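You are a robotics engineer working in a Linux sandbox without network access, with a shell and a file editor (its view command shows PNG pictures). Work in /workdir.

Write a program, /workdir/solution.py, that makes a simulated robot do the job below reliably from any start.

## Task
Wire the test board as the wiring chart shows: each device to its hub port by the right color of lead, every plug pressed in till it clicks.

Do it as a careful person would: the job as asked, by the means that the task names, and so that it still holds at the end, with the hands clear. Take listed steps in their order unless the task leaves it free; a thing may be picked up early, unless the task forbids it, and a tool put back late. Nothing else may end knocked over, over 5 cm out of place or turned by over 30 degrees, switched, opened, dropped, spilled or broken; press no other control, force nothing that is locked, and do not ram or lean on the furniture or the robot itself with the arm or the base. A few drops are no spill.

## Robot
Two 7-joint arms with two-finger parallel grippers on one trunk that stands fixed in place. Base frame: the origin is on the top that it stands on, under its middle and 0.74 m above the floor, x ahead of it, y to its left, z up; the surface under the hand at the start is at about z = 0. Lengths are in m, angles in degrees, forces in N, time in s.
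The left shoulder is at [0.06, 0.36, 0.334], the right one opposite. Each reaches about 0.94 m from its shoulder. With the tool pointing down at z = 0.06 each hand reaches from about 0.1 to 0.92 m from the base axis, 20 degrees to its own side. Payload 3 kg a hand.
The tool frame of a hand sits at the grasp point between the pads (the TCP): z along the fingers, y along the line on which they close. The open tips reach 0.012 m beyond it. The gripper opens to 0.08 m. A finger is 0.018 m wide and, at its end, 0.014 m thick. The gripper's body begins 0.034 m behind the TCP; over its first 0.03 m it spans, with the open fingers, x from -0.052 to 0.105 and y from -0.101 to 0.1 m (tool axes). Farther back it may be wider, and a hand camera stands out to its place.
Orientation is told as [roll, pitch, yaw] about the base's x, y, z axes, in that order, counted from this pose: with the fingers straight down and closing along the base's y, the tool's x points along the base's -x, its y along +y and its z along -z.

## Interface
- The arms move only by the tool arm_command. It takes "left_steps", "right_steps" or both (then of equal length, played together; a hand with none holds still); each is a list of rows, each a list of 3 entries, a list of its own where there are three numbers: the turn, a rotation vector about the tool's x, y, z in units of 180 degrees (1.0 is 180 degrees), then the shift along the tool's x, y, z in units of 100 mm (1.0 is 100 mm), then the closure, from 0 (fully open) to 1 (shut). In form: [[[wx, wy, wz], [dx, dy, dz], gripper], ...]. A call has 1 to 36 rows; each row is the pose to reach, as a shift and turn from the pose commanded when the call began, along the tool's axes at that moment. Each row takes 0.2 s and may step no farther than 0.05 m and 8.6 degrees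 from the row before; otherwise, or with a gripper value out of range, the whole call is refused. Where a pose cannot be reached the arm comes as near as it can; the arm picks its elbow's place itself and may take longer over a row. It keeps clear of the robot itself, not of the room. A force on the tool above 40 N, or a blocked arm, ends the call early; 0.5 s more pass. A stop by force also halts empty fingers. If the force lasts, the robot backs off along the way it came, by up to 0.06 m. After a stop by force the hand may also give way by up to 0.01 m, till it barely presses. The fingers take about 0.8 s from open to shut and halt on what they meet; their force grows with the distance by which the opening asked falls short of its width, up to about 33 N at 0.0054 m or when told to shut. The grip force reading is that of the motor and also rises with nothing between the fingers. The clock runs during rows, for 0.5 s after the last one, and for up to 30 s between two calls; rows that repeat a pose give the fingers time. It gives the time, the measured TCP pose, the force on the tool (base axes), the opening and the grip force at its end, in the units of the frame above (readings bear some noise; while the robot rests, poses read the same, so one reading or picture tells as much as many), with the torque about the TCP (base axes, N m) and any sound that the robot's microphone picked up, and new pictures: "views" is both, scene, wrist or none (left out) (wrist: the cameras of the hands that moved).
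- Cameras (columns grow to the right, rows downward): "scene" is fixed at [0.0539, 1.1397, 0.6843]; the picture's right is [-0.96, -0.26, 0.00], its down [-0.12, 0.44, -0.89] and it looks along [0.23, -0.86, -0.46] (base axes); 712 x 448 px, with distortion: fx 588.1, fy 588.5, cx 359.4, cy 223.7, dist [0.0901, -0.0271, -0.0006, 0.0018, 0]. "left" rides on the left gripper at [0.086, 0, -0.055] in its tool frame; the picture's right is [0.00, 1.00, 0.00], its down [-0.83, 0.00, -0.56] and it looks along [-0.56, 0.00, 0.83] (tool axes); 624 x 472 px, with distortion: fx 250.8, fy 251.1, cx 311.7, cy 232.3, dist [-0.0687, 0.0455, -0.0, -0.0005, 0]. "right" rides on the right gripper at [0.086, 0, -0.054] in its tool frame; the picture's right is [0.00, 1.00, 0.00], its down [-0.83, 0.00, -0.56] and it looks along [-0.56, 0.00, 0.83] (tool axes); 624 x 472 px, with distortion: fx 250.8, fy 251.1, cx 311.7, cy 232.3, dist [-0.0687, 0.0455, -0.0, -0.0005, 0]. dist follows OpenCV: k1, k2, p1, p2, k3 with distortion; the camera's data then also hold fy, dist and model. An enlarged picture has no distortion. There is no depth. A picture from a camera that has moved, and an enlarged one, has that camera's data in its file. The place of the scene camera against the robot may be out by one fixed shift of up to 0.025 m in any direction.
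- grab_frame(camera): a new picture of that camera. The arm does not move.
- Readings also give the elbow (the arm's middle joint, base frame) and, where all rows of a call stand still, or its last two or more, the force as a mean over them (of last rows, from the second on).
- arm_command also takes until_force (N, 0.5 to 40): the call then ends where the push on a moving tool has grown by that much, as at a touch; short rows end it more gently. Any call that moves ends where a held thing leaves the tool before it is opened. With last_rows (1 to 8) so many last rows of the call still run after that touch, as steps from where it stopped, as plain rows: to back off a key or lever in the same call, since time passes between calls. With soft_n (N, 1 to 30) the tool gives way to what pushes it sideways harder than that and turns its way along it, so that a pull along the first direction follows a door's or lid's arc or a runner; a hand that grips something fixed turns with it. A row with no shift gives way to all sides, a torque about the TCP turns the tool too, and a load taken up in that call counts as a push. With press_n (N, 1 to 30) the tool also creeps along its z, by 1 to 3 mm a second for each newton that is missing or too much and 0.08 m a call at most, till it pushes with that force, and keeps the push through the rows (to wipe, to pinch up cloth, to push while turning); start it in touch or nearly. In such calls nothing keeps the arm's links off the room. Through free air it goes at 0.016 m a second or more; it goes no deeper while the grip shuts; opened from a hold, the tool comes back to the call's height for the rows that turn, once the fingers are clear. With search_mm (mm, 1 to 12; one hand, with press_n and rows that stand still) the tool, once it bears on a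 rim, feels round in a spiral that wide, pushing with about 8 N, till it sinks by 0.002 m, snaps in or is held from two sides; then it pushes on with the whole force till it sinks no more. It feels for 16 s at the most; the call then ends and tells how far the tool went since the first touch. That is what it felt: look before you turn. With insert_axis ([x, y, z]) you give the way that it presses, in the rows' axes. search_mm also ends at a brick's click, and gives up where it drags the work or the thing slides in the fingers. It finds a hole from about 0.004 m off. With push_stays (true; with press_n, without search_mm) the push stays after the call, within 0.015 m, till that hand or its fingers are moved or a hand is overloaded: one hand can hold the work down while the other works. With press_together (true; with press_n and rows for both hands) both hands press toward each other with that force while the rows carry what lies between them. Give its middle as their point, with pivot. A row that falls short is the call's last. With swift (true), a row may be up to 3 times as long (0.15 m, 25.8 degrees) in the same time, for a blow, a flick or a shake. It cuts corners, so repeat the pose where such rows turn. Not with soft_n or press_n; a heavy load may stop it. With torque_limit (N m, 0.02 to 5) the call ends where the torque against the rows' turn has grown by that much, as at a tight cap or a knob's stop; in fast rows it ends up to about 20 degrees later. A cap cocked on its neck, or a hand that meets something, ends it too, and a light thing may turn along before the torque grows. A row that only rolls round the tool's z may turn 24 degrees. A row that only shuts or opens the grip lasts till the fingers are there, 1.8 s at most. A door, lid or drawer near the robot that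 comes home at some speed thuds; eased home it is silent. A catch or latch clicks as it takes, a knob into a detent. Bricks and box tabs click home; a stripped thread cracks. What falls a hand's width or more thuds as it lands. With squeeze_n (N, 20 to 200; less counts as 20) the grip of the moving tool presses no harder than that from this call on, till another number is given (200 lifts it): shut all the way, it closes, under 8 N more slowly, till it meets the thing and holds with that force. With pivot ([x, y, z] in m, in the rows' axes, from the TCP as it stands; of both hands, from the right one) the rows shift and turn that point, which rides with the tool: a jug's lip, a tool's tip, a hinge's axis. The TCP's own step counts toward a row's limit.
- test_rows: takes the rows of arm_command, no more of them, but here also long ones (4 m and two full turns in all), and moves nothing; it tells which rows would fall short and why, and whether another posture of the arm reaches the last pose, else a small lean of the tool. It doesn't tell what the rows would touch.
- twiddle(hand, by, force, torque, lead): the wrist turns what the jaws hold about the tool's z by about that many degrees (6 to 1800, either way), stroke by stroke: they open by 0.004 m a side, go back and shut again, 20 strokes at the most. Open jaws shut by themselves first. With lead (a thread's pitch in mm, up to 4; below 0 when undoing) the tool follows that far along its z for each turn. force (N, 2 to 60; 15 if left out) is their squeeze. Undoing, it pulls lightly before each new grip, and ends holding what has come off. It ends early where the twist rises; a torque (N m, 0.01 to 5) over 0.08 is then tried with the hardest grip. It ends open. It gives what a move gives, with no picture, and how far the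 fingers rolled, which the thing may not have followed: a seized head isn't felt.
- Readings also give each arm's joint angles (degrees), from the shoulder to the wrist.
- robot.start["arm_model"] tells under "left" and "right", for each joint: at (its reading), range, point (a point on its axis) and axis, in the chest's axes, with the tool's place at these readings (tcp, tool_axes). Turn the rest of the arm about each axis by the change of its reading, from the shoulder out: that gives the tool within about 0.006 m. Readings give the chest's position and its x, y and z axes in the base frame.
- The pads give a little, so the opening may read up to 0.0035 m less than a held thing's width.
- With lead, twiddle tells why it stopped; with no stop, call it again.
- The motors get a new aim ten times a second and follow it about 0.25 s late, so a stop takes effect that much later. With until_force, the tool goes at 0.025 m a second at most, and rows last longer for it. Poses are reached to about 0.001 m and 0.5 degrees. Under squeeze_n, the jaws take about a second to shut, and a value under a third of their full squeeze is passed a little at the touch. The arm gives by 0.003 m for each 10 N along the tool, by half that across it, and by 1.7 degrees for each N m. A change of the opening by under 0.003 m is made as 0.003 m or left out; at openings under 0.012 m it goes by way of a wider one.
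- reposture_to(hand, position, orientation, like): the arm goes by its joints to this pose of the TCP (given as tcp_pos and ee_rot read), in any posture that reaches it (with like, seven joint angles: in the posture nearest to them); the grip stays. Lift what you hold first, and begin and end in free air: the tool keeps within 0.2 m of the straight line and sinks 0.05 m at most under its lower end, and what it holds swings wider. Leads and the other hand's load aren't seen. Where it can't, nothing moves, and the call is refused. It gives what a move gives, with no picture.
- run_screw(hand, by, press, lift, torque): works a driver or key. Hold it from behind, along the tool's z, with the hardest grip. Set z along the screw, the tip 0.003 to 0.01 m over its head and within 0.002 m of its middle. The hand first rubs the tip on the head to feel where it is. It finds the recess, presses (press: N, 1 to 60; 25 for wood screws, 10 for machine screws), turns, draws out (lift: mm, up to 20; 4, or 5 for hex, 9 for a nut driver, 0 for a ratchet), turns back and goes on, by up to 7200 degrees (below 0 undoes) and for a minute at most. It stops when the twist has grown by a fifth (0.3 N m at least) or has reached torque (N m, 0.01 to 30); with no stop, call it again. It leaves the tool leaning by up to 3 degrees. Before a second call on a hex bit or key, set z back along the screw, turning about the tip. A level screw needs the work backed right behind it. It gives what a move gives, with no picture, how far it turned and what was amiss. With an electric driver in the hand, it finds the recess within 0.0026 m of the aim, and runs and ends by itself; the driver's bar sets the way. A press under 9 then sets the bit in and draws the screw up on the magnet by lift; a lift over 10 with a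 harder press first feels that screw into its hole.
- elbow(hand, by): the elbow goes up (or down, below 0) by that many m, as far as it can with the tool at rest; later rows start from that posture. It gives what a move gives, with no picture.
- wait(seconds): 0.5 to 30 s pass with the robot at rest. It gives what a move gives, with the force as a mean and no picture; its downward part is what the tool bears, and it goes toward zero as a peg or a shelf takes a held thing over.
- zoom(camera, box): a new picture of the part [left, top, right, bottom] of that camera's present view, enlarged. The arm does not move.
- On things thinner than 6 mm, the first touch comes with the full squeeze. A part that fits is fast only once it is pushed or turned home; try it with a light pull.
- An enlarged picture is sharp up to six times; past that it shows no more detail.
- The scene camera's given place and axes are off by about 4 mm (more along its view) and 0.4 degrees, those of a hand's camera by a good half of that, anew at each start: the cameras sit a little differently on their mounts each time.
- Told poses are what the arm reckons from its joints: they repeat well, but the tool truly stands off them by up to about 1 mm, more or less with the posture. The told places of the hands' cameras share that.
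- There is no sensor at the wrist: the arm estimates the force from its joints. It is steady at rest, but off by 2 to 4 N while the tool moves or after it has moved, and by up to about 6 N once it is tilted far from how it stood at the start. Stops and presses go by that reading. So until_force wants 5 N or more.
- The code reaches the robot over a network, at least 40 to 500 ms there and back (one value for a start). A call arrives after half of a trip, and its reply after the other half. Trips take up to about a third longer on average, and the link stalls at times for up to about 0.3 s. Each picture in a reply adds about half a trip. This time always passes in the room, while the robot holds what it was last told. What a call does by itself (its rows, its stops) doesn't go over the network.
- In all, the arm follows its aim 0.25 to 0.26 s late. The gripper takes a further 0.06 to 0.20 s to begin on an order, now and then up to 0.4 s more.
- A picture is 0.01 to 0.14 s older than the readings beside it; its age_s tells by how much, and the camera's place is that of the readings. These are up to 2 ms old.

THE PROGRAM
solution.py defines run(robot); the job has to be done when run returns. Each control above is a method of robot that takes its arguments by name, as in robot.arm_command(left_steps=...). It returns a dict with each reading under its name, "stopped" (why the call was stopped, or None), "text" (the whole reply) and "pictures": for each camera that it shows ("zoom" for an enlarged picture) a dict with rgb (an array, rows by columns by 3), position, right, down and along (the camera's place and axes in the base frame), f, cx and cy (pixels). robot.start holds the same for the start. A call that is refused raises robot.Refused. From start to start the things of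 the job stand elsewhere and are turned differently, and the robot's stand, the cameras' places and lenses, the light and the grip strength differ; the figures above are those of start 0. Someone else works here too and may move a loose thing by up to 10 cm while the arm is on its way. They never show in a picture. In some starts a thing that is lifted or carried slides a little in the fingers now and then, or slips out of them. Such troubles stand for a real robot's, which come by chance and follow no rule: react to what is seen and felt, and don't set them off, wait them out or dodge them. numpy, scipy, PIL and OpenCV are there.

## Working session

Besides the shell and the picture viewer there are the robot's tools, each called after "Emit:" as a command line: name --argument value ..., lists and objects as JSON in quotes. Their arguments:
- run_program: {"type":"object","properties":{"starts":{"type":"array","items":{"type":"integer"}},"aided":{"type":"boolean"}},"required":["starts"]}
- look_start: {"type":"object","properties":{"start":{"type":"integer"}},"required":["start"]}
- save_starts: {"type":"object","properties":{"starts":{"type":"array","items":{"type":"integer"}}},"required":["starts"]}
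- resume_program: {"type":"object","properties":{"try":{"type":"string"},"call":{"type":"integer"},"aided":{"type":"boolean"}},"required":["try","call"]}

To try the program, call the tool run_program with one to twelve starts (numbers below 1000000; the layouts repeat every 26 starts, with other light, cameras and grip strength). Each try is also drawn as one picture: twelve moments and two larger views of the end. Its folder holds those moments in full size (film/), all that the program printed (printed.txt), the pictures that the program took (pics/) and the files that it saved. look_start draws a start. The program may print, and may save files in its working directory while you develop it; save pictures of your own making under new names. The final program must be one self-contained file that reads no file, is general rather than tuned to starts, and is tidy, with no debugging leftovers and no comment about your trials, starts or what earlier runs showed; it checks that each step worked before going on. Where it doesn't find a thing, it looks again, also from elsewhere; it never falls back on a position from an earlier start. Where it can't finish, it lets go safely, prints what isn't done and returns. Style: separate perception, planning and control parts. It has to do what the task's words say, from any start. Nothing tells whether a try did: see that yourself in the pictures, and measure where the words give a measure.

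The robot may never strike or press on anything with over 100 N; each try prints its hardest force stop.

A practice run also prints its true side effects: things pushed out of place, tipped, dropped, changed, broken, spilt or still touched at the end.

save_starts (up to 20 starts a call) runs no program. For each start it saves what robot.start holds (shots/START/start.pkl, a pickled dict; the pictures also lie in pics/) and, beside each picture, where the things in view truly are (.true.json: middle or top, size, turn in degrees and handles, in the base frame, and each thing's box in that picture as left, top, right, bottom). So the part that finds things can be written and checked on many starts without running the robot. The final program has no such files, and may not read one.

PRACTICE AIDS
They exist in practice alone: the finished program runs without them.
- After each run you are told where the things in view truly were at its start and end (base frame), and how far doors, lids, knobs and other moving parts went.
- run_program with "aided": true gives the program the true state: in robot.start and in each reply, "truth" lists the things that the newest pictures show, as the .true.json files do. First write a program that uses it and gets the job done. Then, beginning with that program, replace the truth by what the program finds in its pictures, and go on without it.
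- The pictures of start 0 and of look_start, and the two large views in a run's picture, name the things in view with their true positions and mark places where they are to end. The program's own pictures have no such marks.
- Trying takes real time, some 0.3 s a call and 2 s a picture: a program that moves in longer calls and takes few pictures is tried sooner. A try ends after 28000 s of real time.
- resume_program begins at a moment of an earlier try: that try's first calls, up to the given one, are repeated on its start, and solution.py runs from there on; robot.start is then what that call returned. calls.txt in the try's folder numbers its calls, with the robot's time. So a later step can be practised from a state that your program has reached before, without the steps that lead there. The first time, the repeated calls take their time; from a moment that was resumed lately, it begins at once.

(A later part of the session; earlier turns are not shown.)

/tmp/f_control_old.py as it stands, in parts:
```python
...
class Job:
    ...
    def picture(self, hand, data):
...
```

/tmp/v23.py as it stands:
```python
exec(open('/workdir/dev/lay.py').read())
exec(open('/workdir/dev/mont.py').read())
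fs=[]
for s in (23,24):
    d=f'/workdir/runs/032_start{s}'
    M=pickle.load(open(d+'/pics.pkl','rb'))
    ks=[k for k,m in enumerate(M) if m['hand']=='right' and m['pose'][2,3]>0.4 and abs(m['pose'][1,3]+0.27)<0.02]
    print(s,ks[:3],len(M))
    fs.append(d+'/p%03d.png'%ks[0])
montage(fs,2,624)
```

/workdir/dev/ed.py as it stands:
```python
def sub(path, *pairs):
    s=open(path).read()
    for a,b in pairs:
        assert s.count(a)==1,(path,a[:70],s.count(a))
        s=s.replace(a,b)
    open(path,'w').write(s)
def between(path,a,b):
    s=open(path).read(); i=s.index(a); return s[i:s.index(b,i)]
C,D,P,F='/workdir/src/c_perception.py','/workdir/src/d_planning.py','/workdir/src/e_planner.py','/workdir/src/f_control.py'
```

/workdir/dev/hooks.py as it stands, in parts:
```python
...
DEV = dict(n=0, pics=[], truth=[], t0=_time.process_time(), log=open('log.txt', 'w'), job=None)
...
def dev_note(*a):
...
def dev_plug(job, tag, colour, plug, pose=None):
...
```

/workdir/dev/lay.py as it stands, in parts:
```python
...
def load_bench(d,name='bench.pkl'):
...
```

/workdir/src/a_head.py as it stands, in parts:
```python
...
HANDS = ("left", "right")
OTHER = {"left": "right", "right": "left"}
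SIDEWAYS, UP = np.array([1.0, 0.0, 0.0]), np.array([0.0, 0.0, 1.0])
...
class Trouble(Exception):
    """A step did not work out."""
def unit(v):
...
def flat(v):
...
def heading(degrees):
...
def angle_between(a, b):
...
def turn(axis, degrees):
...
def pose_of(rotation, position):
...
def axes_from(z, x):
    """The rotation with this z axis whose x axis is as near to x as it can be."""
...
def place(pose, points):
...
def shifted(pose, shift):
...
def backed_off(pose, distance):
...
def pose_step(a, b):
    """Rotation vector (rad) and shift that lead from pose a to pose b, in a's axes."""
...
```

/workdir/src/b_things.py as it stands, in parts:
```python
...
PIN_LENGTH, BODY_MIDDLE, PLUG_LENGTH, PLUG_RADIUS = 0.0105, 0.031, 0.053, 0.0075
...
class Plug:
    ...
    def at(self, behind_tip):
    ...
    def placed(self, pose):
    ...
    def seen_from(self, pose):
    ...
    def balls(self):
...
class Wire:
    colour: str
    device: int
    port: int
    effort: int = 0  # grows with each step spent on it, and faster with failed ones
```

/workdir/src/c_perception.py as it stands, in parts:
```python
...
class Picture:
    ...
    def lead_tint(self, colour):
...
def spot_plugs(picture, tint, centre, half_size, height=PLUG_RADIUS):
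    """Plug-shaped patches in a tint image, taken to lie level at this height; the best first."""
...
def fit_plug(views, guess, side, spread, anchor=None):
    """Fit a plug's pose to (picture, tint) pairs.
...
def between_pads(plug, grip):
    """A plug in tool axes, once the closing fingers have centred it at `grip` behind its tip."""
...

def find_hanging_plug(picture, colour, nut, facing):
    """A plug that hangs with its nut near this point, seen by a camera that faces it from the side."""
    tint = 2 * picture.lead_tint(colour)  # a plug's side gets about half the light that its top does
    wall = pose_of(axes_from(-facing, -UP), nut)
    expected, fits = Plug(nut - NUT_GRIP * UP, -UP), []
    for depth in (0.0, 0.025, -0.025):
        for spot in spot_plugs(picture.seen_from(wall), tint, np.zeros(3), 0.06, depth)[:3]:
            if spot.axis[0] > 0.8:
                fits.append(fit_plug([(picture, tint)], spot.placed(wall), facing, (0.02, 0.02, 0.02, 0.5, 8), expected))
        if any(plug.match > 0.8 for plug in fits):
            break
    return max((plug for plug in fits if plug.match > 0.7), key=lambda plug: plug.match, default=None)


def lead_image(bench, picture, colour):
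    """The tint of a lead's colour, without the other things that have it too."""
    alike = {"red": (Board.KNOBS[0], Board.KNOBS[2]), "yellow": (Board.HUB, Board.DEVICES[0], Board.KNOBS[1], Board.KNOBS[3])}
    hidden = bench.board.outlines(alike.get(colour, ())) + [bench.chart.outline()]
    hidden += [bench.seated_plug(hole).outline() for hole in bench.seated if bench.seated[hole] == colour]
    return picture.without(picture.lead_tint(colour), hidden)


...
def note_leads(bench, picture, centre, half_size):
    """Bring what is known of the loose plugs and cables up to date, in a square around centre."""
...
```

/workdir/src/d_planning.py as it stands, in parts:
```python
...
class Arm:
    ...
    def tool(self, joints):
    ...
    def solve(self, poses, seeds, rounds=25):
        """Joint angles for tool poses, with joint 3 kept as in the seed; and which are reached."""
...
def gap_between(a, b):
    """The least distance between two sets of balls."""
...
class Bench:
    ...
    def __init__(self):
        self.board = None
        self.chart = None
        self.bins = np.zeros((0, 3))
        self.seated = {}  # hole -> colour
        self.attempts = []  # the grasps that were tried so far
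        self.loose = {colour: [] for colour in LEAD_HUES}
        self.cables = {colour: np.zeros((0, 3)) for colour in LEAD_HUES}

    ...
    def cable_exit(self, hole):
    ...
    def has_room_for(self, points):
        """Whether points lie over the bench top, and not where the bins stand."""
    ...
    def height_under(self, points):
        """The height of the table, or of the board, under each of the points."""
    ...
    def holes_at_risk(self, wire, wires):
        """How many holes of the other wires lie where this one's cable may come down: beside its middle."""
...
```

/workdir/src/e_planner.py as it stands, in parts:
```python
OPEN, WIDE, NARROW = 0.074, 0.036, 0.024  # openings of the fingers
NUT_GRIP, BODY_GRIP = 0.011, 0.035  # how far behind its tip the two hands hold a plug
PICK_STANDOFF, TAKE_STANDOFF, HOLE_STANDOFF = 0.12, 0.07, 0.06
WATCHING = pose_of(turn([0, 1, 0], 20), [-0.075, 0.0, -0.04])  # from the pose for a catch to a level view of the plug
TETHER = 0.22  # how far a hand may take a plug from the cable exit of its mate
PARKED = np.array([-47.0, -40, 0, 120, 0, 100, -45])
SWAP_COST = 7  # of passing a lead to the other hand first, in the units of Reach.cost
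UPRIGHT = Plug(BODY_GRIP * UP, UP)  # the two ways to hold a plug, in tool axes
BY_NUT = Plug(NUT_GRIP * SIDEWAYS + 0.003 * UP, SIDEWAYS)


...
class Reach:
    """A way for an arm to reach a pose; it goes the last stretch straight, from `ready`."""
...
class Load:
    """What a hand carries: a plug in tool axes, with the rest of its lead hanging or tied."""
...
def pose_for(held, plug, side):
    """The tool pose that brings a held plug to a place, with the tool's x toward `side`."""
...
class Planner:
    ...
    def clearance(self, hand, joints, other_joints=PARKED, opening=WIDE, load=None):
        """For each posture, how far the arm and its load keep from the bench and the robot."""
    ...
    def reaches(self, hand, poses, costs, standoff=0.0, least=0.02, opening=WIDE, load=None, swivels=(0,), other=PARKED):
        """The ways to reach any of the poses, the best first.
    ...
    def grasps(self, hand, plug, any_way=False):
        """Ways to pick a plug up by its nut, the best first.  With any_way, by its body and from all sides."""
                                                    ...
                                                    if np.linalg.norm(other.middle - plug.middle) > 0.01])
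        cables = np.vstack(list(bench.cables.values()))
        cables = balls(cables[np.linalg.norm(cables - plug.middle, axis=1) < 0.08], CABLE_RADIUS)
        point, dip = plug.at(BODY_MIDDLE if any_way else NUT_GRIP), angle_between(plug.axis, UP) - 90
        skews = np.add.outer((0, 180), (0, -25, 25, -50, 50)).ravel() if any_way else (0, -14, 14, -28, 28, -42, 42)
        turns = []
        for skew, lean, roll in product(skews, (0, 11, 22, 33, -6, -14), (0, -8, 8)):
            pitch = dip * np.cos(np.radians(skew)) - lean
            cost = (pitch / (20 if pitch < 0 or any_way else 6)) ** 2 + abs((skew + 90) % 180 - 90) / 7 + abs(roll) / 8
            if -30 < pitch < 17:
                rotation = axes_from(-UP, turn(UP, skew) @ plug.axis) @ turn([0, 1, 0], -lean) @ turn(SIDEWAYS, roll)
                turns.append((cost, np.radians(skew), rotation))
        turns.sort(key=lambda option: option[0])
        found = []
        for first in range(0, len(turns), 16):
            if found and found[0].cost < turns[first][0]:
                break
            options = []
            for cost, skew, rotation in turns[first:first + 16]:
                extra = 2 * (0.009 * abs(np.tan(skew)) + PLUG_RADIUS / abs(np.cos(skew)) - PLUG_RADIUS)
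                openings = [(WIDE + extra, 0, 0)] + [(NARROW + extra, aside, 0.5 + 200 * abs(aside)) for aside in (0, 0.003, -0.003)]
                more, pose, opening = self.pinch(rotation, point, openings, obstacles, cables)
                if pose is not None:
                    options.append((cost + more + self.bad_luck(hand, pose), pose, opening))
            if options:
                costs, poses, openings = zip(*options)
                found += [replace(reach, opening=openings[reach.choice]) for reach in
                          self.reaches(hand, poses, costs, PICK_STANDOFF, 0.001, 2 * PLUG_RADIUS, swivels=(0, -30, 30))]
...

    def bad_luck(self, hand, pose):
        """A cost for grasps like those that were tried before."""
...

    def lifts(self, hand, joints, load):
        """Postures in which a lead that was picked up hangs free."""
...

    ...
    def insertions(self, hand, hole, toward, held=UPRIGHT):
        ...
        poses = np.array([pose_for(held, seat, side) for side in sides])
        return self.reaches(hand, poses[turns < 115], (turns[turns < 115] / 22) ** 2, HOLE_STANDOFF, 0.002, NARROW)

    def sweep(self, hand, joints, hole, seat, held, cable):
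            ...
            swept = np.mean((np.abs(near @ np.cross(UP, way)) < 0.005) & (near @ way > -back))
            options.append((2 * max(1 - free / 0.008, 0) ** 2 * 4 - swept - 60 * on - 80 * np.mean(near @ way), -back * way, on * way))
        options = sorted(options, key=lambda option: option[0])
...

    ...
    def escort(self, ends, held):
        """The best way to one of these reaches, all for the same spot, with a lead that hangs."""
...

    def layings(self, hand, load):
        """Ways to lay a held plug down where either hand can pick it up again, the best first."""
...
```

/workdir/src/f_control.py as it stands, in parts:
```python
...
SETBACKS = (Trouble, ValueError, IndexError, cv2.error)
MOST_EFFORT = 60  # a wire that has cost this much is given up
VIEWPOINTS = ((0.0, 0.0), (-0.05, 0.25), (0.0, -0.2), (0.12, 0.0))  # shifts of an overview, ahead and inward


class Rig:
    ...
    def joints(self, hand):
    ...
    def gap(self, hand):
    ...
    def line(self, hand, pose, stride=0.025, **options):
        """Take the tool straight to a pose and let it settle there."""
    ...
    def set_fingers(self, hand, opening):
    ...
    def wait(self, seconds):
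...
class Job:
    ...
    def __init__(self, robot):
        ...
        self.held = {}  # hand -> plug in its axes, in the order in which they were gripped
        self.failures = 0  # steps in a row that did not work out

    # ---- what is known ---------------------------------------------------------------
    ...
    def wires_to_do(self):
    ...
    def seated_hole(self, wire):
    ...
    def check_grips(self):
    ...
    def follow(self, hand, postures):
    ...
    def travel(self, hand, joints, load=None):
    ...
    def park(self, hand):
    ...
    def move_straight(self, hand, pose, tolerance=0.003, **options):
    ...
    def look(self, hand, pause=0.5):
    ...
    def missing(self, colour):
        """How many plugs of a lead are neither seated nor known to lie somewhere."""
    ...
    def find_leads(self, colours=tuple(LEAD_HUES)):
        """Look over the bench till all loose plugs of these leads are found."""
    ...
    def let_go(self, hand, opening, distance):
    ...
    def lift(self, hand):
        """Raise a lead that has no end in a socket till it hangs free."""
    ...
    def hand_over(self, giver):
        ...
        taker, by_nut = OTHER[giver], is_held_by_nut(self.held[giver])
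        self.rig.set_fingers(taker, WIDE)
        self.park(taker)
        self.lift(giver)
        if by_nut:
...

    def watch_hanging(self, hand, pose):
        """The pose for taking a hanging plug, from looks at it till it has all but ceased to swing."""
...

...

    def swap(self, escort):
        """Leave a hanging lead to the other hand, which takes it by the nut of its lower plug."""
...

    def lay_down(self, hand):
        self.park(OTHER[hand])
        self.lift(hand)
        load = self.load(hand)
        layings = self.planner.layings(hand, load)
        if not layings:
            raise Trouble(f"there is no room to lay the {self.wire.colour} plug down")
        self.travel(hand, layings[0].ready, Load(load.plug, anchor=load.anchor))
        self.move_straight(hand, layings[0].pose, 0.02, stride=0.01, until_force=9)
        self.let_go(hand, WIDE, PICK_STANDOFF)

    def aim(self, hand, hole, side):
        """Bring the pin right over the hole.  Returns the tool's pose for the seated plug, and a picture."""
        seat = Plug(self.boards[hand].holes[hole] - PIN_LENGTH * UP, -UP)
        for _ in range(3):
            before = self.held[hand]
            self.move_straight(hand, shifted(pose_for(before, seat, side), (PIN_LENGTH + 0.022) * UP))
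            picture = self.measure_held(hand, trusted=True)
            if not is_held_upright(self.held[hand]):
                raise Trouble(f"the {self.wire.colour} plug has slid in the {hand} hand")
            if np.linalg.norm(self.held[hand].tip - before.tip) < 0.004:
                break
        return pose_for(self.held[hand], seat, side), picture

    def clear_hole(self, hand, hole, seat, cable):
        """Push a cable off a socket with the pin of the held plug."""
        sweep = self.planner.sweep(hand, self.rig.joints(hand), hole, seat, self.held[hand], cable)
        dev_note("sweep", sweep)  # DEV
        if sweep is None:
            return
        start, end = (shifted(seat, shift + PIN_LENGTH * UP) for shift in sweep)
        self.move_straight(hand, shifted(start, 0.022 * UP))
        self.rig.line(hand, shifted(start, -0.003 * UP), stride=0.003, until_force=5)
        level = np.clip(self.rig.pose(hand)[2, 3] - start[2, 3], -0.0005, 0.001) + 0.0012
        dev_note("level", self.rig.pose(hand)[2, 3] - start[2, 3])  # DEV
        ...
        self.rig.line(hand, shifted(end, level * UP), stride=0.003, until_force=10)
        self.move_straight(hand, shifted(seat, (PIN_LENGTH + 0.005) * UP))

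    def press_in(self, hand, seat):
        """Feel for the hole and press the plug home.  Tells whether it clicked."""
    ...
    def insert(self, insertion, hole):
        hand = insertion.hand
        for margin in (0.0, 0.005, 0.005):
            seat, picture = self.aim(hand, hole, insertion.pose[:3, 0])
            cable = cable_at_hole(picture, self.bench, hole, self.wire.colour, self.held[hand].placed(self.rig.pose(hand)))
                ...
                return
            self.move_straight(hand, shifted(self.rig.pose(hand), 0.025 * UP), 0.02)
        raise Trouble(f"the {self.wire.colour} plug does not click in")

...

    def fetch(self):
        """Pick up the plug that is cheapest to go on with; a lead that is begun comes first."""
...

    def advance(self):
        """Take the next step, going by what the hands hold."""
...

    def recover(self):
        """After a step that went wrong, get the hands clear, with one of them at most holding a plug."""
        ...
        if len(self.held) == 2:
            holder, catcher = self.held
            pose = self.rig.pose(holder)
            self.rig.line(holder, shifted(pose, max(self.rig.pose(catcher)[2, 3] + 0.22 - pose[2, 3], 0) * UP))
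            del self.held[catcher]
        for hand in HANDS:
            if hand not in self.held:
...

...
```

View /workdir/view/a.png

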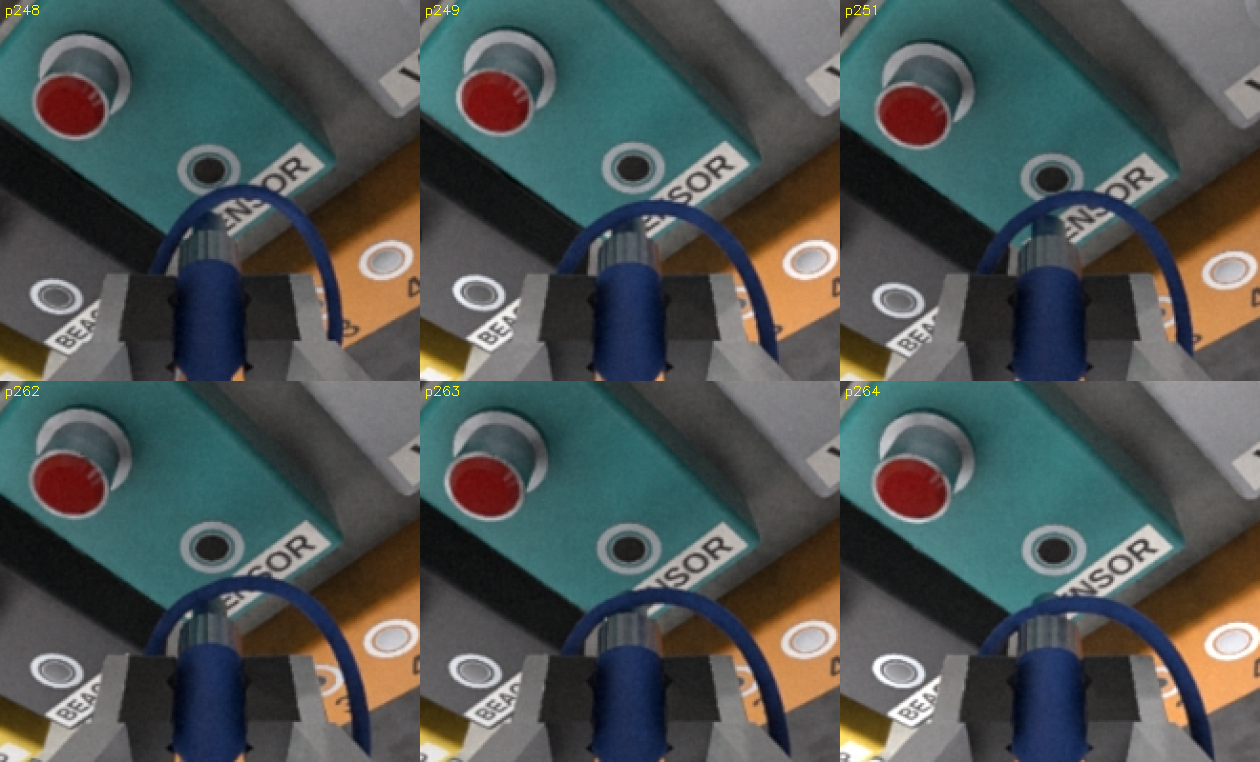

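```bash
cd /workdir && cat dev/mont.py; sed -i "s#exec(open('/workdir/dev/mont.py').read())#sys.path.insert(0,'/workdir/dev'); from mont import montage#" /tmp/v23.py; python3 /tmp/v23.py
```

```text
import sys, cv2, numpy as np, glob, os
def montage(files, cols, w=None, out='/workdir/view/a.png', crop=None):
    ims=[]
    for f in files:
        im=cv2.imread(f)
        if im is None: continue
        if crop: im=im[crop[1]:crop[3],crop[0]:crop[2]]
        w=w or im.shape[1]
        im=cv2.resize(im,(w,int(im.shape[0]*w/im.shape[1])),interpolation=cv2.INTER_AREA)
        cv2.putText(im,os.path.basename(f)[:-4],(4,14),0,0.45,(0,255,255),1); ims.append(im)
    h=max(i.shape[0] for i in ims)
    ims=[np.pad(i,((0,h-i.shape[0]),(0,0),(0,0))) for i in ims]
    while len(ims)%cols: ims.append(np.zeros_like(ims[0]))
    cv2.imwrite(out,np.vstack([np.hstack(ims[i:i+cols]) for i in range(0,len(ims),cols)]))
if __name__=='__main__':
    d=sorted(glob.glob('/workdir/runs/*'))[-1] if sys.argv[1]=='last' else sorted(glob.glob('/workdir/runs/'+sys.argv[1]+'*'))[-1]
    fs=[]
    for n in sys.argv[4:]: fs+=sorted(glob.glob(d+'/'+n+'.png'))
    montage(fs,int(sys.argv[2]),int(sys.argv[3]))
23 [9, 469, 471] 488
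24 [9, 136, 138] 161
```

View /workdir/view/a.png

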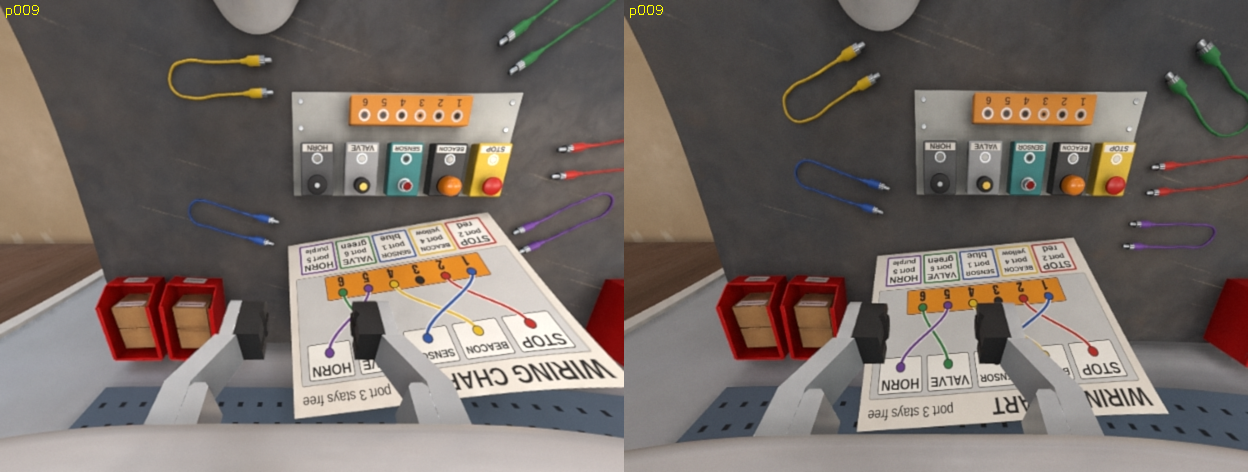

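```bash
cd /workdir && cat /tmp/h5.py; echo ------; cat /tmp/h6.py; echo -----; grep -n "hanging red" runs/032_start23/log.txt | head -30 | cut -c1-170
```

```text
exec(open('/workdir/dev/lay.py').read())
from collections import defaultdict
items=pickle.load(open('/tmp/hang.pkl','rb')); cnt=defaultdict(int); out=[]
T=(-45,-30,-15,0,15,30,45)
part=int(sys.argv[1])
for d,k,col,pose,c,tilt in items:
    key=(d,col,tilt>12); cnt[key]+=1
    if cnt[key]>(14 if tilt>12 else 2) or k%2!=part and False: continue
    if hash(int(d.split('start')[1]))%2!=part: continue
    p=load_pic(d,k); plug=find_hanging_plug(p,col,pose[:3,3],pose[:3,2]); tint=p.lead_tint(col); fs=[]
    if plug is None: print('none',d,k); continue
    for t in T:
        ax=turn(pose[:3,1],-t)@plug.axis; g=Plug(plug.middle+BODY_MIDDLE*ax,ax)
        f=fit_plug([(p,tint)],g,pose[:3,2],(0.02,0.02,0.02,0.5,15)); fs.append((f.tip,f.axis,f.match))
    out.append((d,k,col,pose,c,tilt,fs))
pickle.dump(out,open('/tmp/h5_%d.pkl'%part,'wb'))
------
exec(open('/workdir/dev/lay.py').read())
from collections import defaultdict
out=pickle.load(open('/tmp/h5_0.pkl','rb'))+pickle.load(open('/tmp/h5_1.pkl','rb')); T=np.array((-45,-30,-15,0,15,30,45))
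for pen in (0,0.005,0.01,0.02,1e3):
  R=defaultdict(list)
  for d,k,col,pose,c,tilt,fs in out:
    fs=[Plug(*f) for f in fs]; m=np.array([f.match for f in fs]); i=np.argmax(m-pen*np.abs(T)/30); f=fs[i]
    lat=f.axis@pose[:3,1]; dep=np.sqrt(max(np.sin(np.radians(tilt))**2-lat**2,0))*(np.sign(T[np.argmax(m)]) if tilt>12 else 0)
    R[col,tilt>12].append((f.at(NUT_GRIP)-c)@pose[:3,2]*1000-15.5*dep)
  print(pen,*['%s%s %.0f[%.0f,%.0f]'%(c[0][0],'T'*c[1],np.median(v),*np.percentile(v,[5,95])) for c,v in sorted(R.items())])
print(sorted(set((d[-2:],col,int(T[np.argmax([f[2] for f in fs])]),tilt//5*5) for d,k,col,pose,c,tilt,fs in out if tilt>12)))
-----
617:    hanging red m0.95 tip [14.3 -8.2  8.8] axis [ 1.    -0.015 -0.   ] err [ 1.  -3.8  0.6] tilt 5/0.9
619:    hanging red m0.96 tip [14.1  1.6  0.4] axis [ 1.     0.002 -0.001] err [ 5.2 -4.7  0.9] tilt 3/0.1
621:    hanging red m0.94 tip [ 13.8 -12.3   1.7] axis [ 1.    -0.028 -0.001] err [-1.2 -2.1  1.2] tilt 3/1.6
623:    hanging red m0.95 tip [14.3 -4.5  3.6] axis [ 1.    -0.007 -0.001] err [ 0.7 -2.   0.7] tilt 3/0.4
649:    hanging red m0.93 tip [ 9.4 10.4  0.5] axis [0.984 0.179 0.001] err [ 6.2 -6.9 -0.2] tilt 29/10.3
651:    hanging red m0.94 tip [9.1 0.1 6.2] axis [0.975 0.221 0.001] err [ 3.1 -7.2 -1.1] tilt 28/12.8
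653:    hanging red m0.92 tip [ 9.   5.2 -3.3] axis [0.983 0.184 0.001] err [ 5.7 -5.4 -0.8] tilt 27/10.6
655:    hanging red m0.94 tip [ 9.  -3.6  6.2] axis [0.975 0.222 0.001] err [ 3.3 -5.3 -1. ] tilt 28/12.8
657:    hanging red m0.93 tip [ 9.7 18.9  7.5] axis [0.983 0.182 0.001] err [ 4.3 -8.  -0.5] tilt 30/10.5
659:    hanging red m0.94 tip [ 9.3 18.  -1.2] axis [0.986 0.168 0.001] err [ 5.1 -5.2 -0. ] tilt 29/9.7
661:    hanging red m0.91 tip [ 9.8 12.8 13.3] axis [0.977 0.213 0.001] err [ 3.4 -9.5 -0.7] tilt 31/12.3
663:    hanging red m0.94 tip [ 9.  13.4 -6.7] axis [0.986 0.17  0.001] err [ 6.  -5.7 -0.7] tilt 27/9.8
665:    hanging red m0.91 tip [ 9.7 11.7 14.5] axis [0.975 0.223 0.001] err [ 3.  -8.8 -0.7] tilt 31/12.9
667:    hanging red m0.93 tip [ 9.8 19.1 10.7] axis [0.982 0.188 0.001] err [ 4.8 -7.2 -0.6] tilt 31/10.8
693:    hanging red m0.81 tip [ 4.4  9.6 -0.7] axis [0.985 0.173 0.001] err [15.  -3.7 -1.3] tilt 39/10.0
695:    hanging red m0.83 tip [  3.9   9.2 -10.4] axis [0.987 0.159 0.001] err [13.3 -4.2 -1.8] tilt 37/9.2
697:    hanging red m0.82 tip [ 4.3 10.2 -3.3] axis [0.984 0.176 0.001] err [14.4 -3.8 -2.2] tilt 38/10.1
703:    hanging red m0.87 tip [9.8 2.4 4.9] axis [0.98  0.201 0.001] err [ 9.3 -3.3 -1.2] tilt 38/11.6
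705:    hanging red m0.87 tip [9.9 2.1 5.6] axis [0.982 0.187 0.001] err [ 8.6 -2.3 -1.2] tilt 38/10.8
707:    hanging red m0.87 tip [9.7 2.9 4.2] axis [0.98  0.198 0.001] err [ 9.8 -3.1 -1.1] tilt 38/11.4
713:    hanging red m0.87 tip [10.8  1.6  0.5] axis [0.985 0.17  0.001] err [ 8.7 -2.5 -1.1] tilt 38/9.8
715:    hanging red m0.86 tip [10.8  3.1  0.1] axis [0.982 0.189 0.001] err [ 8.9 -3.6 -1.2] tilt 38/10.9
717:    hanging red m0.87 tip [10.7  2.3  0.4] axis [0.98  0.199 0.001] err [ 8.8 -3.6 -1.1] tilt 38/11.5
722:    SETBACK the right hand cannot catch the hanging red plug
768:    hanging red m0.93 tip [5.7 8.  3.1] axis [ 0.999 -0.038  0.001] err [ 5.3 -5.9 -1.5] tilt 38/2.2
770:    hanging red m0.93 tip [5.8 7.9 3. ] axis [ 0.999 -0.039  0.001] err [ 5.3 -6.  -1.5] tilt 38/2.2
772:    hanging red m0.93 tip [5.7 8.  3.1] axis [ 0.999 -0.039  0.001] err [ 5.2 -5.9 -1.5] tilt 38/2.2
778:    hanging red m0.93 tip [10.8  1.2 -0.3] axis [1.    0.018 0.001] err [ 4.4 -6.3 -1.3] tilt 38/1.1
780:    hanging red m0.93 tip [10.8  1.2 -0.2] axis [1.    0.019 0.001] err [ 4.3 -6.2 -1.3] tilt 38/1.1
782:    hanging red m0.93 tip [10.8  1.2 -0.2] axis [1.    0.019 0.001] err [ 4.3 -6.2 -1.2] tilt 38/1.1
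```

```bash
cd /workdir && cp -r src /tmp/src_032 && cat > /tmp/e3.py <<'EOF'
exec(open('/workdir/dev/ed.py').read())
B='/workdir/src/b_things.py'
# 1 tilted hanging plug
sub(C,(between(C,'def find_hanging_plug','def lead_image'),'''def find_hanging_plug(picture, colour, nut, facing, doubt):
    """A plug that hangs with its nut near this point, seen by a camera that faces it from the side.

    A kinked cable may hold it tilted toward the camera or away.  That is hard to see, so a fit
    that is tilted by 30 degrees has to match better by `doubt`.
    """
    views = [(picture, 2 * picture.lead_tint(colour))]  # a plug's side gets about half the light that its top does
    wall = pose_of(axes_from(-facing, -UP), nut)
    expected, fits = Plug(nut - NUT_GRIP * UP, -UP), []
    for depth in (0.0, 0.025, -0.025):
        for spot in spot_plugs(picture.seen_from(wall), views[0][1], np.zeros(3), 0.06, depth)[:3]:
            if spot.axis[0] > 0.7:
                fits.append(fit_plug(views, spot.placed(wall), facing, (0.02, 0.02, 0.02, 0.5, 8), expected))
        if any(plug.match > 0.8 for plug in fits):
            break
    plumb = max(fits, key=lambda plug: plug.match, default=None)
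    if plumb is None:
        return None
    options = [(plumb.match, plumb)]
    for tilt in (-30, -15, 15, 30, 45):
        axis = unit(plumb.axis + np.tan(np.radians(tilt)) * facing)
        plug = fit_plug(views, Plug(plumb.middle + BODY_MIDDLE * axis, axis), facing, (0.02, 0.02, 0.02, 0.5, 15))
        options.append((plug.match - doubt * abs(tilt) / 30, plug))
    score, plug = max(options, key=lambda option: option[0])
    return plug if score > 0.7 else None


'''))
sub(F,(between(F,'    def watch_hanging','    def swap'),'''    def watch_hanging(self, hand, pose, doubt):
        """Where a plug hangs, from looks at it till it has all but ceased to swing."""
        plugs = []
        for pause in (0.5, 0.9, 0.6, 1.2, 0.75, 1.05, 0.5, 0.9, 0.6, 1.2):
            plug = find_hanging_plug(self.look(hand, pause), self.wire.colour, pose[:3, 3], pose[:3, 2], doubt)
            self.check_grips()
            if plug is not None:
                dev_plug(self, "hanging", self.wire.colour, plug, pose)  # DEV
                plugs = plugs[-2:] + [plug]
            if len(plugs) == 3 and np.ptp([seen.middle @ pose[:3, :3] for seen in plugs], axis=0) @ [0, 0.4, 1] < 0.011:
                break
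        if not plugs:
            raise Trouble(f"the hanging {self.wire.colour} plug is not to be seen")
        return Plug(np.mean([seen.tip for seen in plugs], axis=0), unit(sum(seen.axis for seen in plugs)))

    def catch(self, escort):
        """Hold the lead out, and take its hanging plug by the nut with the other hand."""
        hand, holder, pose = escort.catching.hand, escort.end.hand, escort.catching.pose
        self.rig.set_fingers(hand, OPEN)
        self.park(hand)
        self.lift(holder)
        self.travel(holder, escort.path[0])
        self.travel(hand, escort.catching.ready)
        self.escort = escort
        for calming, doubt in ((12, 0.025), (6, 0.004), (10, 0.004)):
            self.rig.wait(calming)
            plug = self.watch_hanging(hand, pose, doubt)
            pose = pose_of(pose[:3, :3], plug.at(NUT_GRIP) + 0.001 * pose[:3, 2])
            self.move_straight(hand, pose, stride=0.015)
            self.rig.set_fingers(hand, 0.0)
            if abs(self.rig.gap(hand) - 2 * PLUG_RADIUS) < 0.002:
                self.held[hand] = between_pads(plug.seen_from(backed_off(pose, 0.003)), NUT_GRIP)
                return
            self.rig.set_fingers(hand, OPEN)
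            self.move_straight(hand, pose @ WATCHING)
        raise Trouble(f"the {hand} hand cannot catch the hanging {self.wire.colour} plug")

'''),
('''        self.failures = 0  # steps in a row that did not work out
''','''        self.escort = None  # the one begun last
        self.failures = 0  # steps in a row that did not work out
'''),
# 2 recover
('''            holder, catcher = self.held
            pose = self.rig.pose(holder)
            self.rig.line(holder, shifted(pose, max(self.rig.pose(catcher)[2, 3] + 0.22 - pose[2, 3], 0) * UP))
            del self.held[catcher]
''','''            holder, catcher = self.held
            with suppress(Trouble):
                self.retrace(holder)
            self.held.pop(catcher, None)
'''),
('''    def recover(self):''','''    def retrace(self, hand):
        """Go back up the way of an escort, so that the lead is straight before its lower plug is let go."""
        if self.escort is not None and self.escort.end.hand == hand:
            heights = self.planner.arms[hand].tool(self.escort.path)[:, 2, 3]
            self.follow(hand, self.escort.path[heights > self.rig.pose(hand)[2, 3]][::-1])

    def recover(self):'''),
('''        self.rig.set_fingers(taker, WIDE)
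        self.park(taker)
''','''        self.escort = None
        self.rig.set_fingers(taker, WIDE)
        self.park(taker)
'''),
# 3 insert
('''            self.move_straight(hand, shifted(pose_for(before, seat, side), (PIN_LENGTH + 0.022) * UP))
''','''            self.move_straight(hand, shifted(pose_for(before, seat, side), (PIN_LENGTH + 0.022) * UP), until_force=15)
'''),
('''        self.move_straight(hand, shifted(seat, (PIN_LENGTH + 0.005) * UP))
        self.rig.line(hand, shifted(seat, -0.002 * UP), stride=0.003, until_force=6)
''','''        self.move_straight(hand, shifted(seat, (PIN_LENGTH + 0.005) * UP), until_force=15)
        self.rig.line(hand, shifted(seat, -0.002 * UP), stride=0.003, until_force=6)
'''),
('''        for margin in (0.0, 0.005, 0.005):
''','''        self.bench.attempts.append(insertion)
        for margin in (0.003, 0.014, 0.014):
'''),
('''            self.move_straight(hand, shifted(self.rig.pose(hand), 0.025 * UP), 0.02)
''','''            self.move_straight(hand, shifted(self.rig.pose(hand), HOLE_STANDOFF * UP), 0.02)
'''),
# 5 lay down
(between(F,'    def lay_down','    def aim'),'''    def lay_down(self, hand):
        """Put what a hand holds on a free part of the bench, the hanging end first."""
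        self.park(OTHER[hand])
        self.lift(hand)
        load = self.load(hand)
        above, laying = self.planner.laying(hand, load)
        if laying is None:
            raise Trouble(f"there is no room to lay the {self.wire.colour} plug down")
        self.travel(hand, above)
        self.travel(hand, laying.ready, replace(load, hanging=False))
        self.move_straight(hand, laying.pose, 0.02, stride=0.01, until_force=9)
        self.let_go(hand, OPEN, 0.03)
        self.move_straight(hand, self.planner.arms[hand].tool(laying.ready), 0.02)

    def drag(self, pinching, end):
        """Draw a lead by its cable into the open, where its plugs can be picked up."""
        hand, colour, spot = pinching.hand, self.wire.colour, place(pinching.pose, 0.012 * UP)
        self.wire.drags += 1
        self.park(OTHER[hand])
        self.rig.set_fingers(hand, WIDE)
        self.travel(hand, pinching.ready)
        note_leads(self.bench, self.look(hand), spot, 0.16)
        if not np.any(np.linalg.norm(self.bench.cables[colour] - spot, axis=1) < 0.012):
            raise Trouble(f"the {colour} cable is no longer where it was")
        self.bench.loose[colour] = []
        self.move_straight(hand, shifted(pinching.pose, 0.012 * UP))
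        self.rig.line(hand, shifted(pinching.pose, -0.003 * UP), stride=0.003, until_force=6)
        self.rig.line(hand, shifted(self.rig.pose(hand), 0.0007 * UP))
        self.rig.set_fingers(hand, 0.0)
        self.move_straight(hand, shifted(pinching.pose, DRAG_HEIGHT * UP), 0.02)
        self.move_straight(hand, end, 0.02, stride=0.012)
        self.let_go(hand, WIDE, PICK_STANDOFF)

'''),
# fetch
(between(F,'    def fetch','    def advance'),'''    def picks(self, wire):
        """The ways to pick a lead up, each with what it costs to get the lead wired from there."""
        wiring = {hand: self.wiring(hand, wire)[0] for hand in HANDS}
        onward = {hand: min(wiring[OTHER[hand]], SWAP_COST + wiring[hand]) for hand in HANDS}
        for hand, plug, any_way in product(HANDS, self.bench.loose[wire.colour], (False, True)):
            cost = SWAP_COST + onward[OTHER[hand]] if any_way else onward[hand]
            for grasp in self.planner.grasps(hand, plug, any_way)[:1] if cost < np.inf else []:
                yield cost + grasp.cost, (grasp, plug, any_way)

    def fetch(self):
        """Pick up the plug that is cheapest to go on with.  A lead that is begun, or in the way, comes first."""
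        self.wire, wires = None, self.wires_to_do()
        lost = [wire.colour for wire in wires if self.missing(wire.colour)]
        if lost:
            self.find_leads(lost)
        options = []
        for wire in wires:
            is_begun = self.seated_hole(wire) is not None
            on_board = any(self.bench.height_under(plug.middle) > 0.02 for plug in self.bench.loose[wire.colour])
            rank = 2 * self.bench.holes_at_risk(wire, wires) - 20 * is_begun - 10 * on_board
            ways = [(cost, self.pick, arguments) for cost, arguments in self.picks(wire)]
            dragging = DRAG_COST * (1 + wire.drags)
            if not is_begun and wire.drags < MOST_DRAGS and all(way[0] > dragging for way in ways):
                ways += [(dragging, self.drag, drag) for drag in self.planner.drags(wire.colour)[:1]]
            options += [(rank + cost, wire, action, arguments) for cost, action, arguments in ways]
        dev_note("fetch", ['%.1f %s %s %s %d' % (s[0], s[1].colour, s[3][0].hand, s[3][0].pose[:2, 3].round(3), s[3][2] if len(s[3]) > 2 else 2) for s in sorted(options, key=lambda s: s[0])[:4]])  # DEV
        if not options:
            raise Trouble("no plug can be picked up")
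        _, self.wire, action, arguments = min(options, key=lambda option: option[0])
        action(*arguments)

'''),
('''MOST_EFFORT = 60  # a wire that has cost this much is given up
''','''MOST_EFFORT = 60  # a wire that has cost this much is given up
MOST_DRAGS = 4
'''))
sub(B,('''    effort: int = 0  # grows with each step spent on it, and faster with failed ones
''','''    effort: int = 0  # grows with each step spent on it, and faster with failed ones
    drags: int = 0  # how often its lead was drawn to a better place
'''))
sub(D,('''        self.attempts = []  # the grasps that were tried so far''','''        self.attempts = []  # the grasps and insertions that were tried so far'''))
sub(P,('''SWAP_COST = 7  # of passing a lead to the other hand first, in the units of Reach.cost
''','''SWAP_COST = 7  # of passing a lead to the other hand first, in the units of Reach.cost
DRAG_COST = 14  # of drawing it to a better place first
DRAG_HEIGHT = 0.012
'''),
('''abs((skew + 90) % 180 - 90) / 7 + abs(roll) / 8
''','''abs((skew + 90) % 180 - 90) / 7 + abs(roll) / 8
            cost += 5 * (skew > 90)  # held like that, it has to be laid down again
'''),
('self.bad_luck(hand, pose), pose','self.bad_luck(hand, pose, 11), pose'),
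(between(P,'    def bad_luck','    def lifts'),'''    def bad_luck(self, hand, pose, degrees):
        """A cost for poses that were tried before, and more of it within so many degrees of them."""
        steps = [pose_step(tried.pose, pose) for tried in self.bench.attempts if tried.hand == hand]
        return sum(2 + 3 * (np.degrees(np.linalg.norm(spin)) < degrees) for spin, shift in steps if np.linalg.norm(shift) < 0.015)

'''),
('''        return self.reaches(hand, poses[turns < 115], (turns[turns < 115] / 22) ** 2, HOLE_STANDOFF, 0.002, NARROW)
''','''        costs = (turns / 22) ** 2 + [2 * self.bad_luck(hand, pose, 40) for pose in poses]
        return self.reaches(hand, poses[turns < 115], costs[turns < 115], HOLE_STANDOFF, 0.002, NARROW)
'''),
('- swept - 60 * on - 80 *','- swept - 60 * on - 40 * back - 80 *'),
('(2 * max(1 - free / 0.008, 0) ** 2 * 4 -','(8 * max(1 - free / 0.008, 0) ** 2 -'))
s=open(P).read(); i=s.index('    def layings')
s=s[:i]+'''    def crowding(self, points, colour=None):
        """A cost for leaving plugs of a lead at these points, where they may be hard to pick up again."""
        bench, spots = self.bench, balls(flat(points) + 0.01 * UP, 0)[:, None]
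        leads = balls(np.vstack([cable for other, cable in bench.cables.items() if other != colour]), 0)
        bases = balls([arm.base for arm in self.arms.values()], 0)
        return (8 * np.maximum(1 - bench.clearance(spots) / 0.09, 0) + 6 * np.maximum(1 - gap_between(spots, leads) / 0.06, 0)
                + 100 * np.maximum(0.28 - gap_between(spots, bases), 0) + 20 * ~bench.has_room_for(spots[:, 0, :3]))

    def laying(self, hand, load):
        """A posture from which to lower a held lead onto a free spot, and the reach for that spot."""
        arm, pitch = self.arms[hand], np.degrees(np.arctan2(load.plug.axis[2], abs(load.plug.axis[0])))
        tilt = turn([0, 1, 0], np.clip(-load.tail_side * pitch, -15, 15))
        height = max(0.018, 0.009 + np.max(load.plug.at(np.array([0, PLUG_LENGTH])) @ tilt[2]))
        options = list(product((0.13, 0.16, 0.3, 0.36, 0.42, 0.48), np.arange(-0.48, 0.49, 0.04), range(0, 360, 30)))
        poses = np.array([pose_of(axes_from(-UP, heading(yaw)) @ tilt, [x, y, height]) for x, y, yaw in options])
        spots, tails = poses[:, :3, 3], load.tail_side * unit(flat(poses[:, :3, 0]))
        camera = balls(spots - 0.09 * tails + 0.05 * UP, 0.02)[:, None]  # of a hand that picks the plug up again
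        costs = self.crowding(spots) + 4 * np.maximum(1 - self.bench.clearance(camera) / 0.03, 0) + 2 * np.abs(spots[:, 1])
        if load.hanging:
            costs += self.crowding(spots + 0.1 * tails) / 2 + self.crowding(spots + 0.19 * tails) / 2
        else:
            toward = flat(load.anchor - spots)
            costs[(np.linalg.norm(toward, axis=1) > TETHER) | (angle_between(tails, toward) > 70)] = np.inf
        best = np.argsort(costs)[:200]
        for reach in self.reaches(hand, poses[best], costs[best], 0.1, 0.004, OPEN):
            if not load.hanging and reach.cost < np.inf:
                return reach.ready, reach
            above, reached = arm.solve(shifted(reach.pose, 0.15 * tails[best[reach.choice]] + 0.39 * UP)[None], [reach.ready])
            if load.hanging and reached[0] and self.clearance(hand, above, load=load)[0] > 0.015:
                return above[0], reach
        return None, None

    def cable_pinches(self, hand, colour):
        """Ways to pinch a lead's cable where it lies straight and by itself on the table."""
        cable, poses, costs = self.bench.cables[colour], [], []
        things = np.vstack([balls(points, 0) for other, points in self.bench.cables.items() if other != colour]
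                           + [plug.balls() for plugs in self.bench.loose.values() for plug in plugs])
        for point in cable[np.unique(np.round(cable / 0.025), axis=0, return_index=True)[1]]:
            near = cable[np.linalg.norm(cable - point, axis=1) < 0.018]
            middle = near.mean(axis=0)
            _, sizes, axes = np.linalg.svd(near - middle)
            if len(near) < 7 or sizes[1] > 0.4 * sizes[0] or gap_between(balls(middle, 0), things) < 0.03:
                continue
            for skew, flip, lean in product((0, -30, 30), (0, 180), (0, -15, 15, -30, 30)):
                rotation = axes_from(-UP, turn(UP, skew + flip) @ axes[0]) @ turn([0, 1, 0], lean)
                poses.append(pose_of(rotation, flat(middle) - rotation @ [-0.009 * np.sign(lean), 0, 0.012]))
                costs.append(abs(skew) / 20 + (lean / 20) ** 2 + self.bad_luck(hand, poses[-1], 11))
        return self.reaches(hand, poses, costs, PICK_STANDOFF, 0.004, swivels=(0, -30, 30)) if poses else []

    def drags(self, colour):
        """Ways to draw a lead into the open, the best first: a pinch of its cable and the pose at which to let go."""
        shifts = np.array([length * heading(yaw) for length, yaw in product((0.12, 0.18, 0.24, 0.3), range(0, 360, 20))])
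        options = []
        for hand in HANDS:
            arm = self.arms[hand]
            for pinching in self.cable_pinches(hand, colour)[:8]:
                start = shifted(pinching.pose, DRAG_HEIGHT * UP)
                ends = flat(start[:3, 3]) + shifts
                costs = pinching.cost + 5 * np.linalg.norm(shifts, axis=1) + self.crowding(ends, colour) / 2
                for plug in self.bench.loose[colour]:
                    slack = np.minimum(np.linalg.norm(plug.middle - ends, axis=1), 1.1 * np.linalg.norm(plug.middle - start[:3, 3]))
                    costs += self.crowding(ends + slack[:, None] * unit(plug.middle - ends), colour)
                for i in np.argsort(costs)[:6]:
                    poses = np.array([shifted(start, share * shifts[i]) for share in np.linspace(0, 1, 9)])
                    path, reached = arm.solve(np.vstack([poses, [backed_off(poses[-1], PICK_STANDOFF)]]), [pinching.joints] * 10)
                    if reached.all() and self.clearance(hand, path).min() > 0.004:
                        options.append((costs[i], pinching, poses[-1]))
        return [option[1:] for option in sorted(options, key=lambda option: option[0])]
'''
open(P,'w').write(s)
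EOF
python3 /tmp/e3.py && cat > /tmp/d1.py <<'EOF'
exec(open('/workdir/dev/lay.py').read())
for s in (23,24,12,18):
    d=f'/workdir/runs/032_start{s}'; 
    b,D=load_bench(d,sorted(glob.glob(d+'/step*'),key=lambda f:int(f.split('step')[-1][:-4]))[0].split('/')[-1]); P=Planner(D['start'],b)
    for c in ('yellow','purple'):
        t=time.time(); dr=P.drags(c)
        print(s,c,[p.middle[:2] for p in b.loose[c]],len(b.cables[c]),len(dr),'%.1fs'%(time.time()-t))
        for r,e in dr[:2]: print('    ',r.hand,r.pose[:3,3],r.pose[:3,2],'%.1f'%r.cost,r.joints.round(),'->',e[:3,3])
    for h in HANDS:
        for name,load in (('nut',Load(BY_NUT,True)),('up',Load(UPRIGHT,True)),('flip',Load(Plug(-0.031*SIDEWAYS,-SIDEWAYS),True)),('teth',Load(BY_NUT,False,b.cable_exit(8))),('teth0',Load(BY_NUT,False,b.cable_exit(0)))):
            t=time.time(); a,r=P.laying(h,load)
            print('  lay',h,name,None if r is None else (r.pose[:3,3],(load.tail_side*r.pose[:2,0]).round(1),round(float(r.cost),1)),'%.1fs'%(time.time()-t))
    if s==24: break
EOF
python3 /tmp/d1.py
```

```text
23 yellow [array([ 0.22 , -0.369]), array([ 0.17, -0.37])] 237 68 1.3s
     right [ 0.211 -0.516  0.015] [-0.497 -0.057 -0.866] 8.3 [-75.  16.  30. 165. -58.  37.   8.] -> [ 0.436 -0.599  0.027]
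     right [ 0.189 -0.518  0.015] [-0.464  0.186 -0.866] 7.2 [-83.  16.  30. 166. -43.  35.  12.] -> [ 0.415 -0.6    0.027]
23 purple [array([0.468, 0.184]), array([0.511, 0.209])] 172 48 1.8s
     right [0.438 0.237 0.012] [ 0.  0. -1.] 0.0 [ 58.  54.   0.  85.   0.  41. -64.] -> [0.417 0.356 0.024]
     right [0.44  0.234 0.012] [ 0.  0. -1.] 0.0 [ 57.  54.   0.  86.   0.  41. -66.] -> [0.419 0.352 0.024]
  lay left nut (array([0.42 , 0.2  , 0.018]), array([ 1., -0.]), 6.1) 0.2s
  lay left up (array([0.36 , 0.2  , 0.043]), array([ 1., -0.]), 4.2) 0.2s
  lay left flip (array([0.42 , 0.44 , 0.018]), array([-0.5,  0.9]), 5.5) 0.2s
  lay left teth (array([ 0.16 , -0.16 ,  0.018]), array([ 1., -0.]), 9.1) 0.2s
  lay left teth0 (array([0.36 , 0.16 , 0.018]), array([-0., -1.]), 6.7) 0.2s
  lay right nut (array([0.3  , 0.2  , 0.018]), array([ 1., -0.]), 3.1) 0.2s
  lay right up (array([0.3  , 0.2  , 0.043]), array([ 1., -0.]), 3.1) 0.2s
  lay right flip (array([0.3  , 0.2  , 0.018]), array([1., 0.]), 3.1) 0.2s
  lay right teth (array([ 0.16 , -0.04 ,  0.018]), array([0.9, 0.5]), 8.3) 0.2s
  lay right teth0 (array([0.36 , 0.16 , 0.018]), array([-0.5, -0.9]), 3.5) 0.2s
24 yellow [array([ 0.164, -0.415]), array([ 0.209, -0.393])] 477 26 0.9s
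     right [ 0.238 -0.538  0.015] [-0.497  0.055 -0.866] 4.3 [-75.  19.  30. 159. -46.  39.   7.] -> [ 0.407 -0.6    0.027]
     right [ 0.238 -0.539  0.015] [-0.499  0.033 -0.866] 4.3 [-75.  19.  30. 159. -48.  40.   6.] -> [ 0.408 -0.601  0.027]
24 purple [array([0.461, 0.168]), array([0.511, 0.167])] 195 36 2.0s
     right [0.514 0.24  0.012] [ 0.  0. -1.] 0.0 [ 53.  63.   0.  68.   0.  50. -37.] -> [0.606 0.163 0.024]
     right [0.514 0.24  0.012] [ 0.  0. -1.] 0.0 [ 53.  63.   0.  68.   0.  50. -37.] -> [0.627 0.199 0.024]
  lay left nut (array([0.48 , 0.16 , 0.018]), array([ 1., -0.]), 2.6) 0.2s
  lay left up (array([0.48 , 0.16 , 0.043]), array([ 1., -0.]), 2.6) 0.2s
  lay left flip (array([0.48 , 0.16 , 0.018]), array([1., 0.]), 2.6) 0.3s
  lay left teth (array([ 0.16 , -0.16 ,  0.018]), array([ 1., -0.]), 9.2) 0.2s
  lay left teth0 (array([0.42 , 0.12 , 0.018]), array([-0.9, -0.5]), 7.9) 0.2s
  lay right nut (array([0.48 , 0.12 , 0.018]), array([ 1., -0.]), 3.6) 0.2s
  lay right up (array([0.42 , 0.2  , 0.043]), array([ 0.8, -0.5]), 5.4) 0.3s
  lay right flip (array([0.48 , 0.12 , 0.018]), array([1., 0.]), 3.6) 0.2s
  lay right teth (array([ 0.16 , -0.04 ,  0.018]), array([0.9, 0.5]), 8.4) 0.2s
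  lay right teth0 (array([0.3  , 0.16 , 0.018]), array([-0.5, -0.9]), 3.5) 0.2s
```

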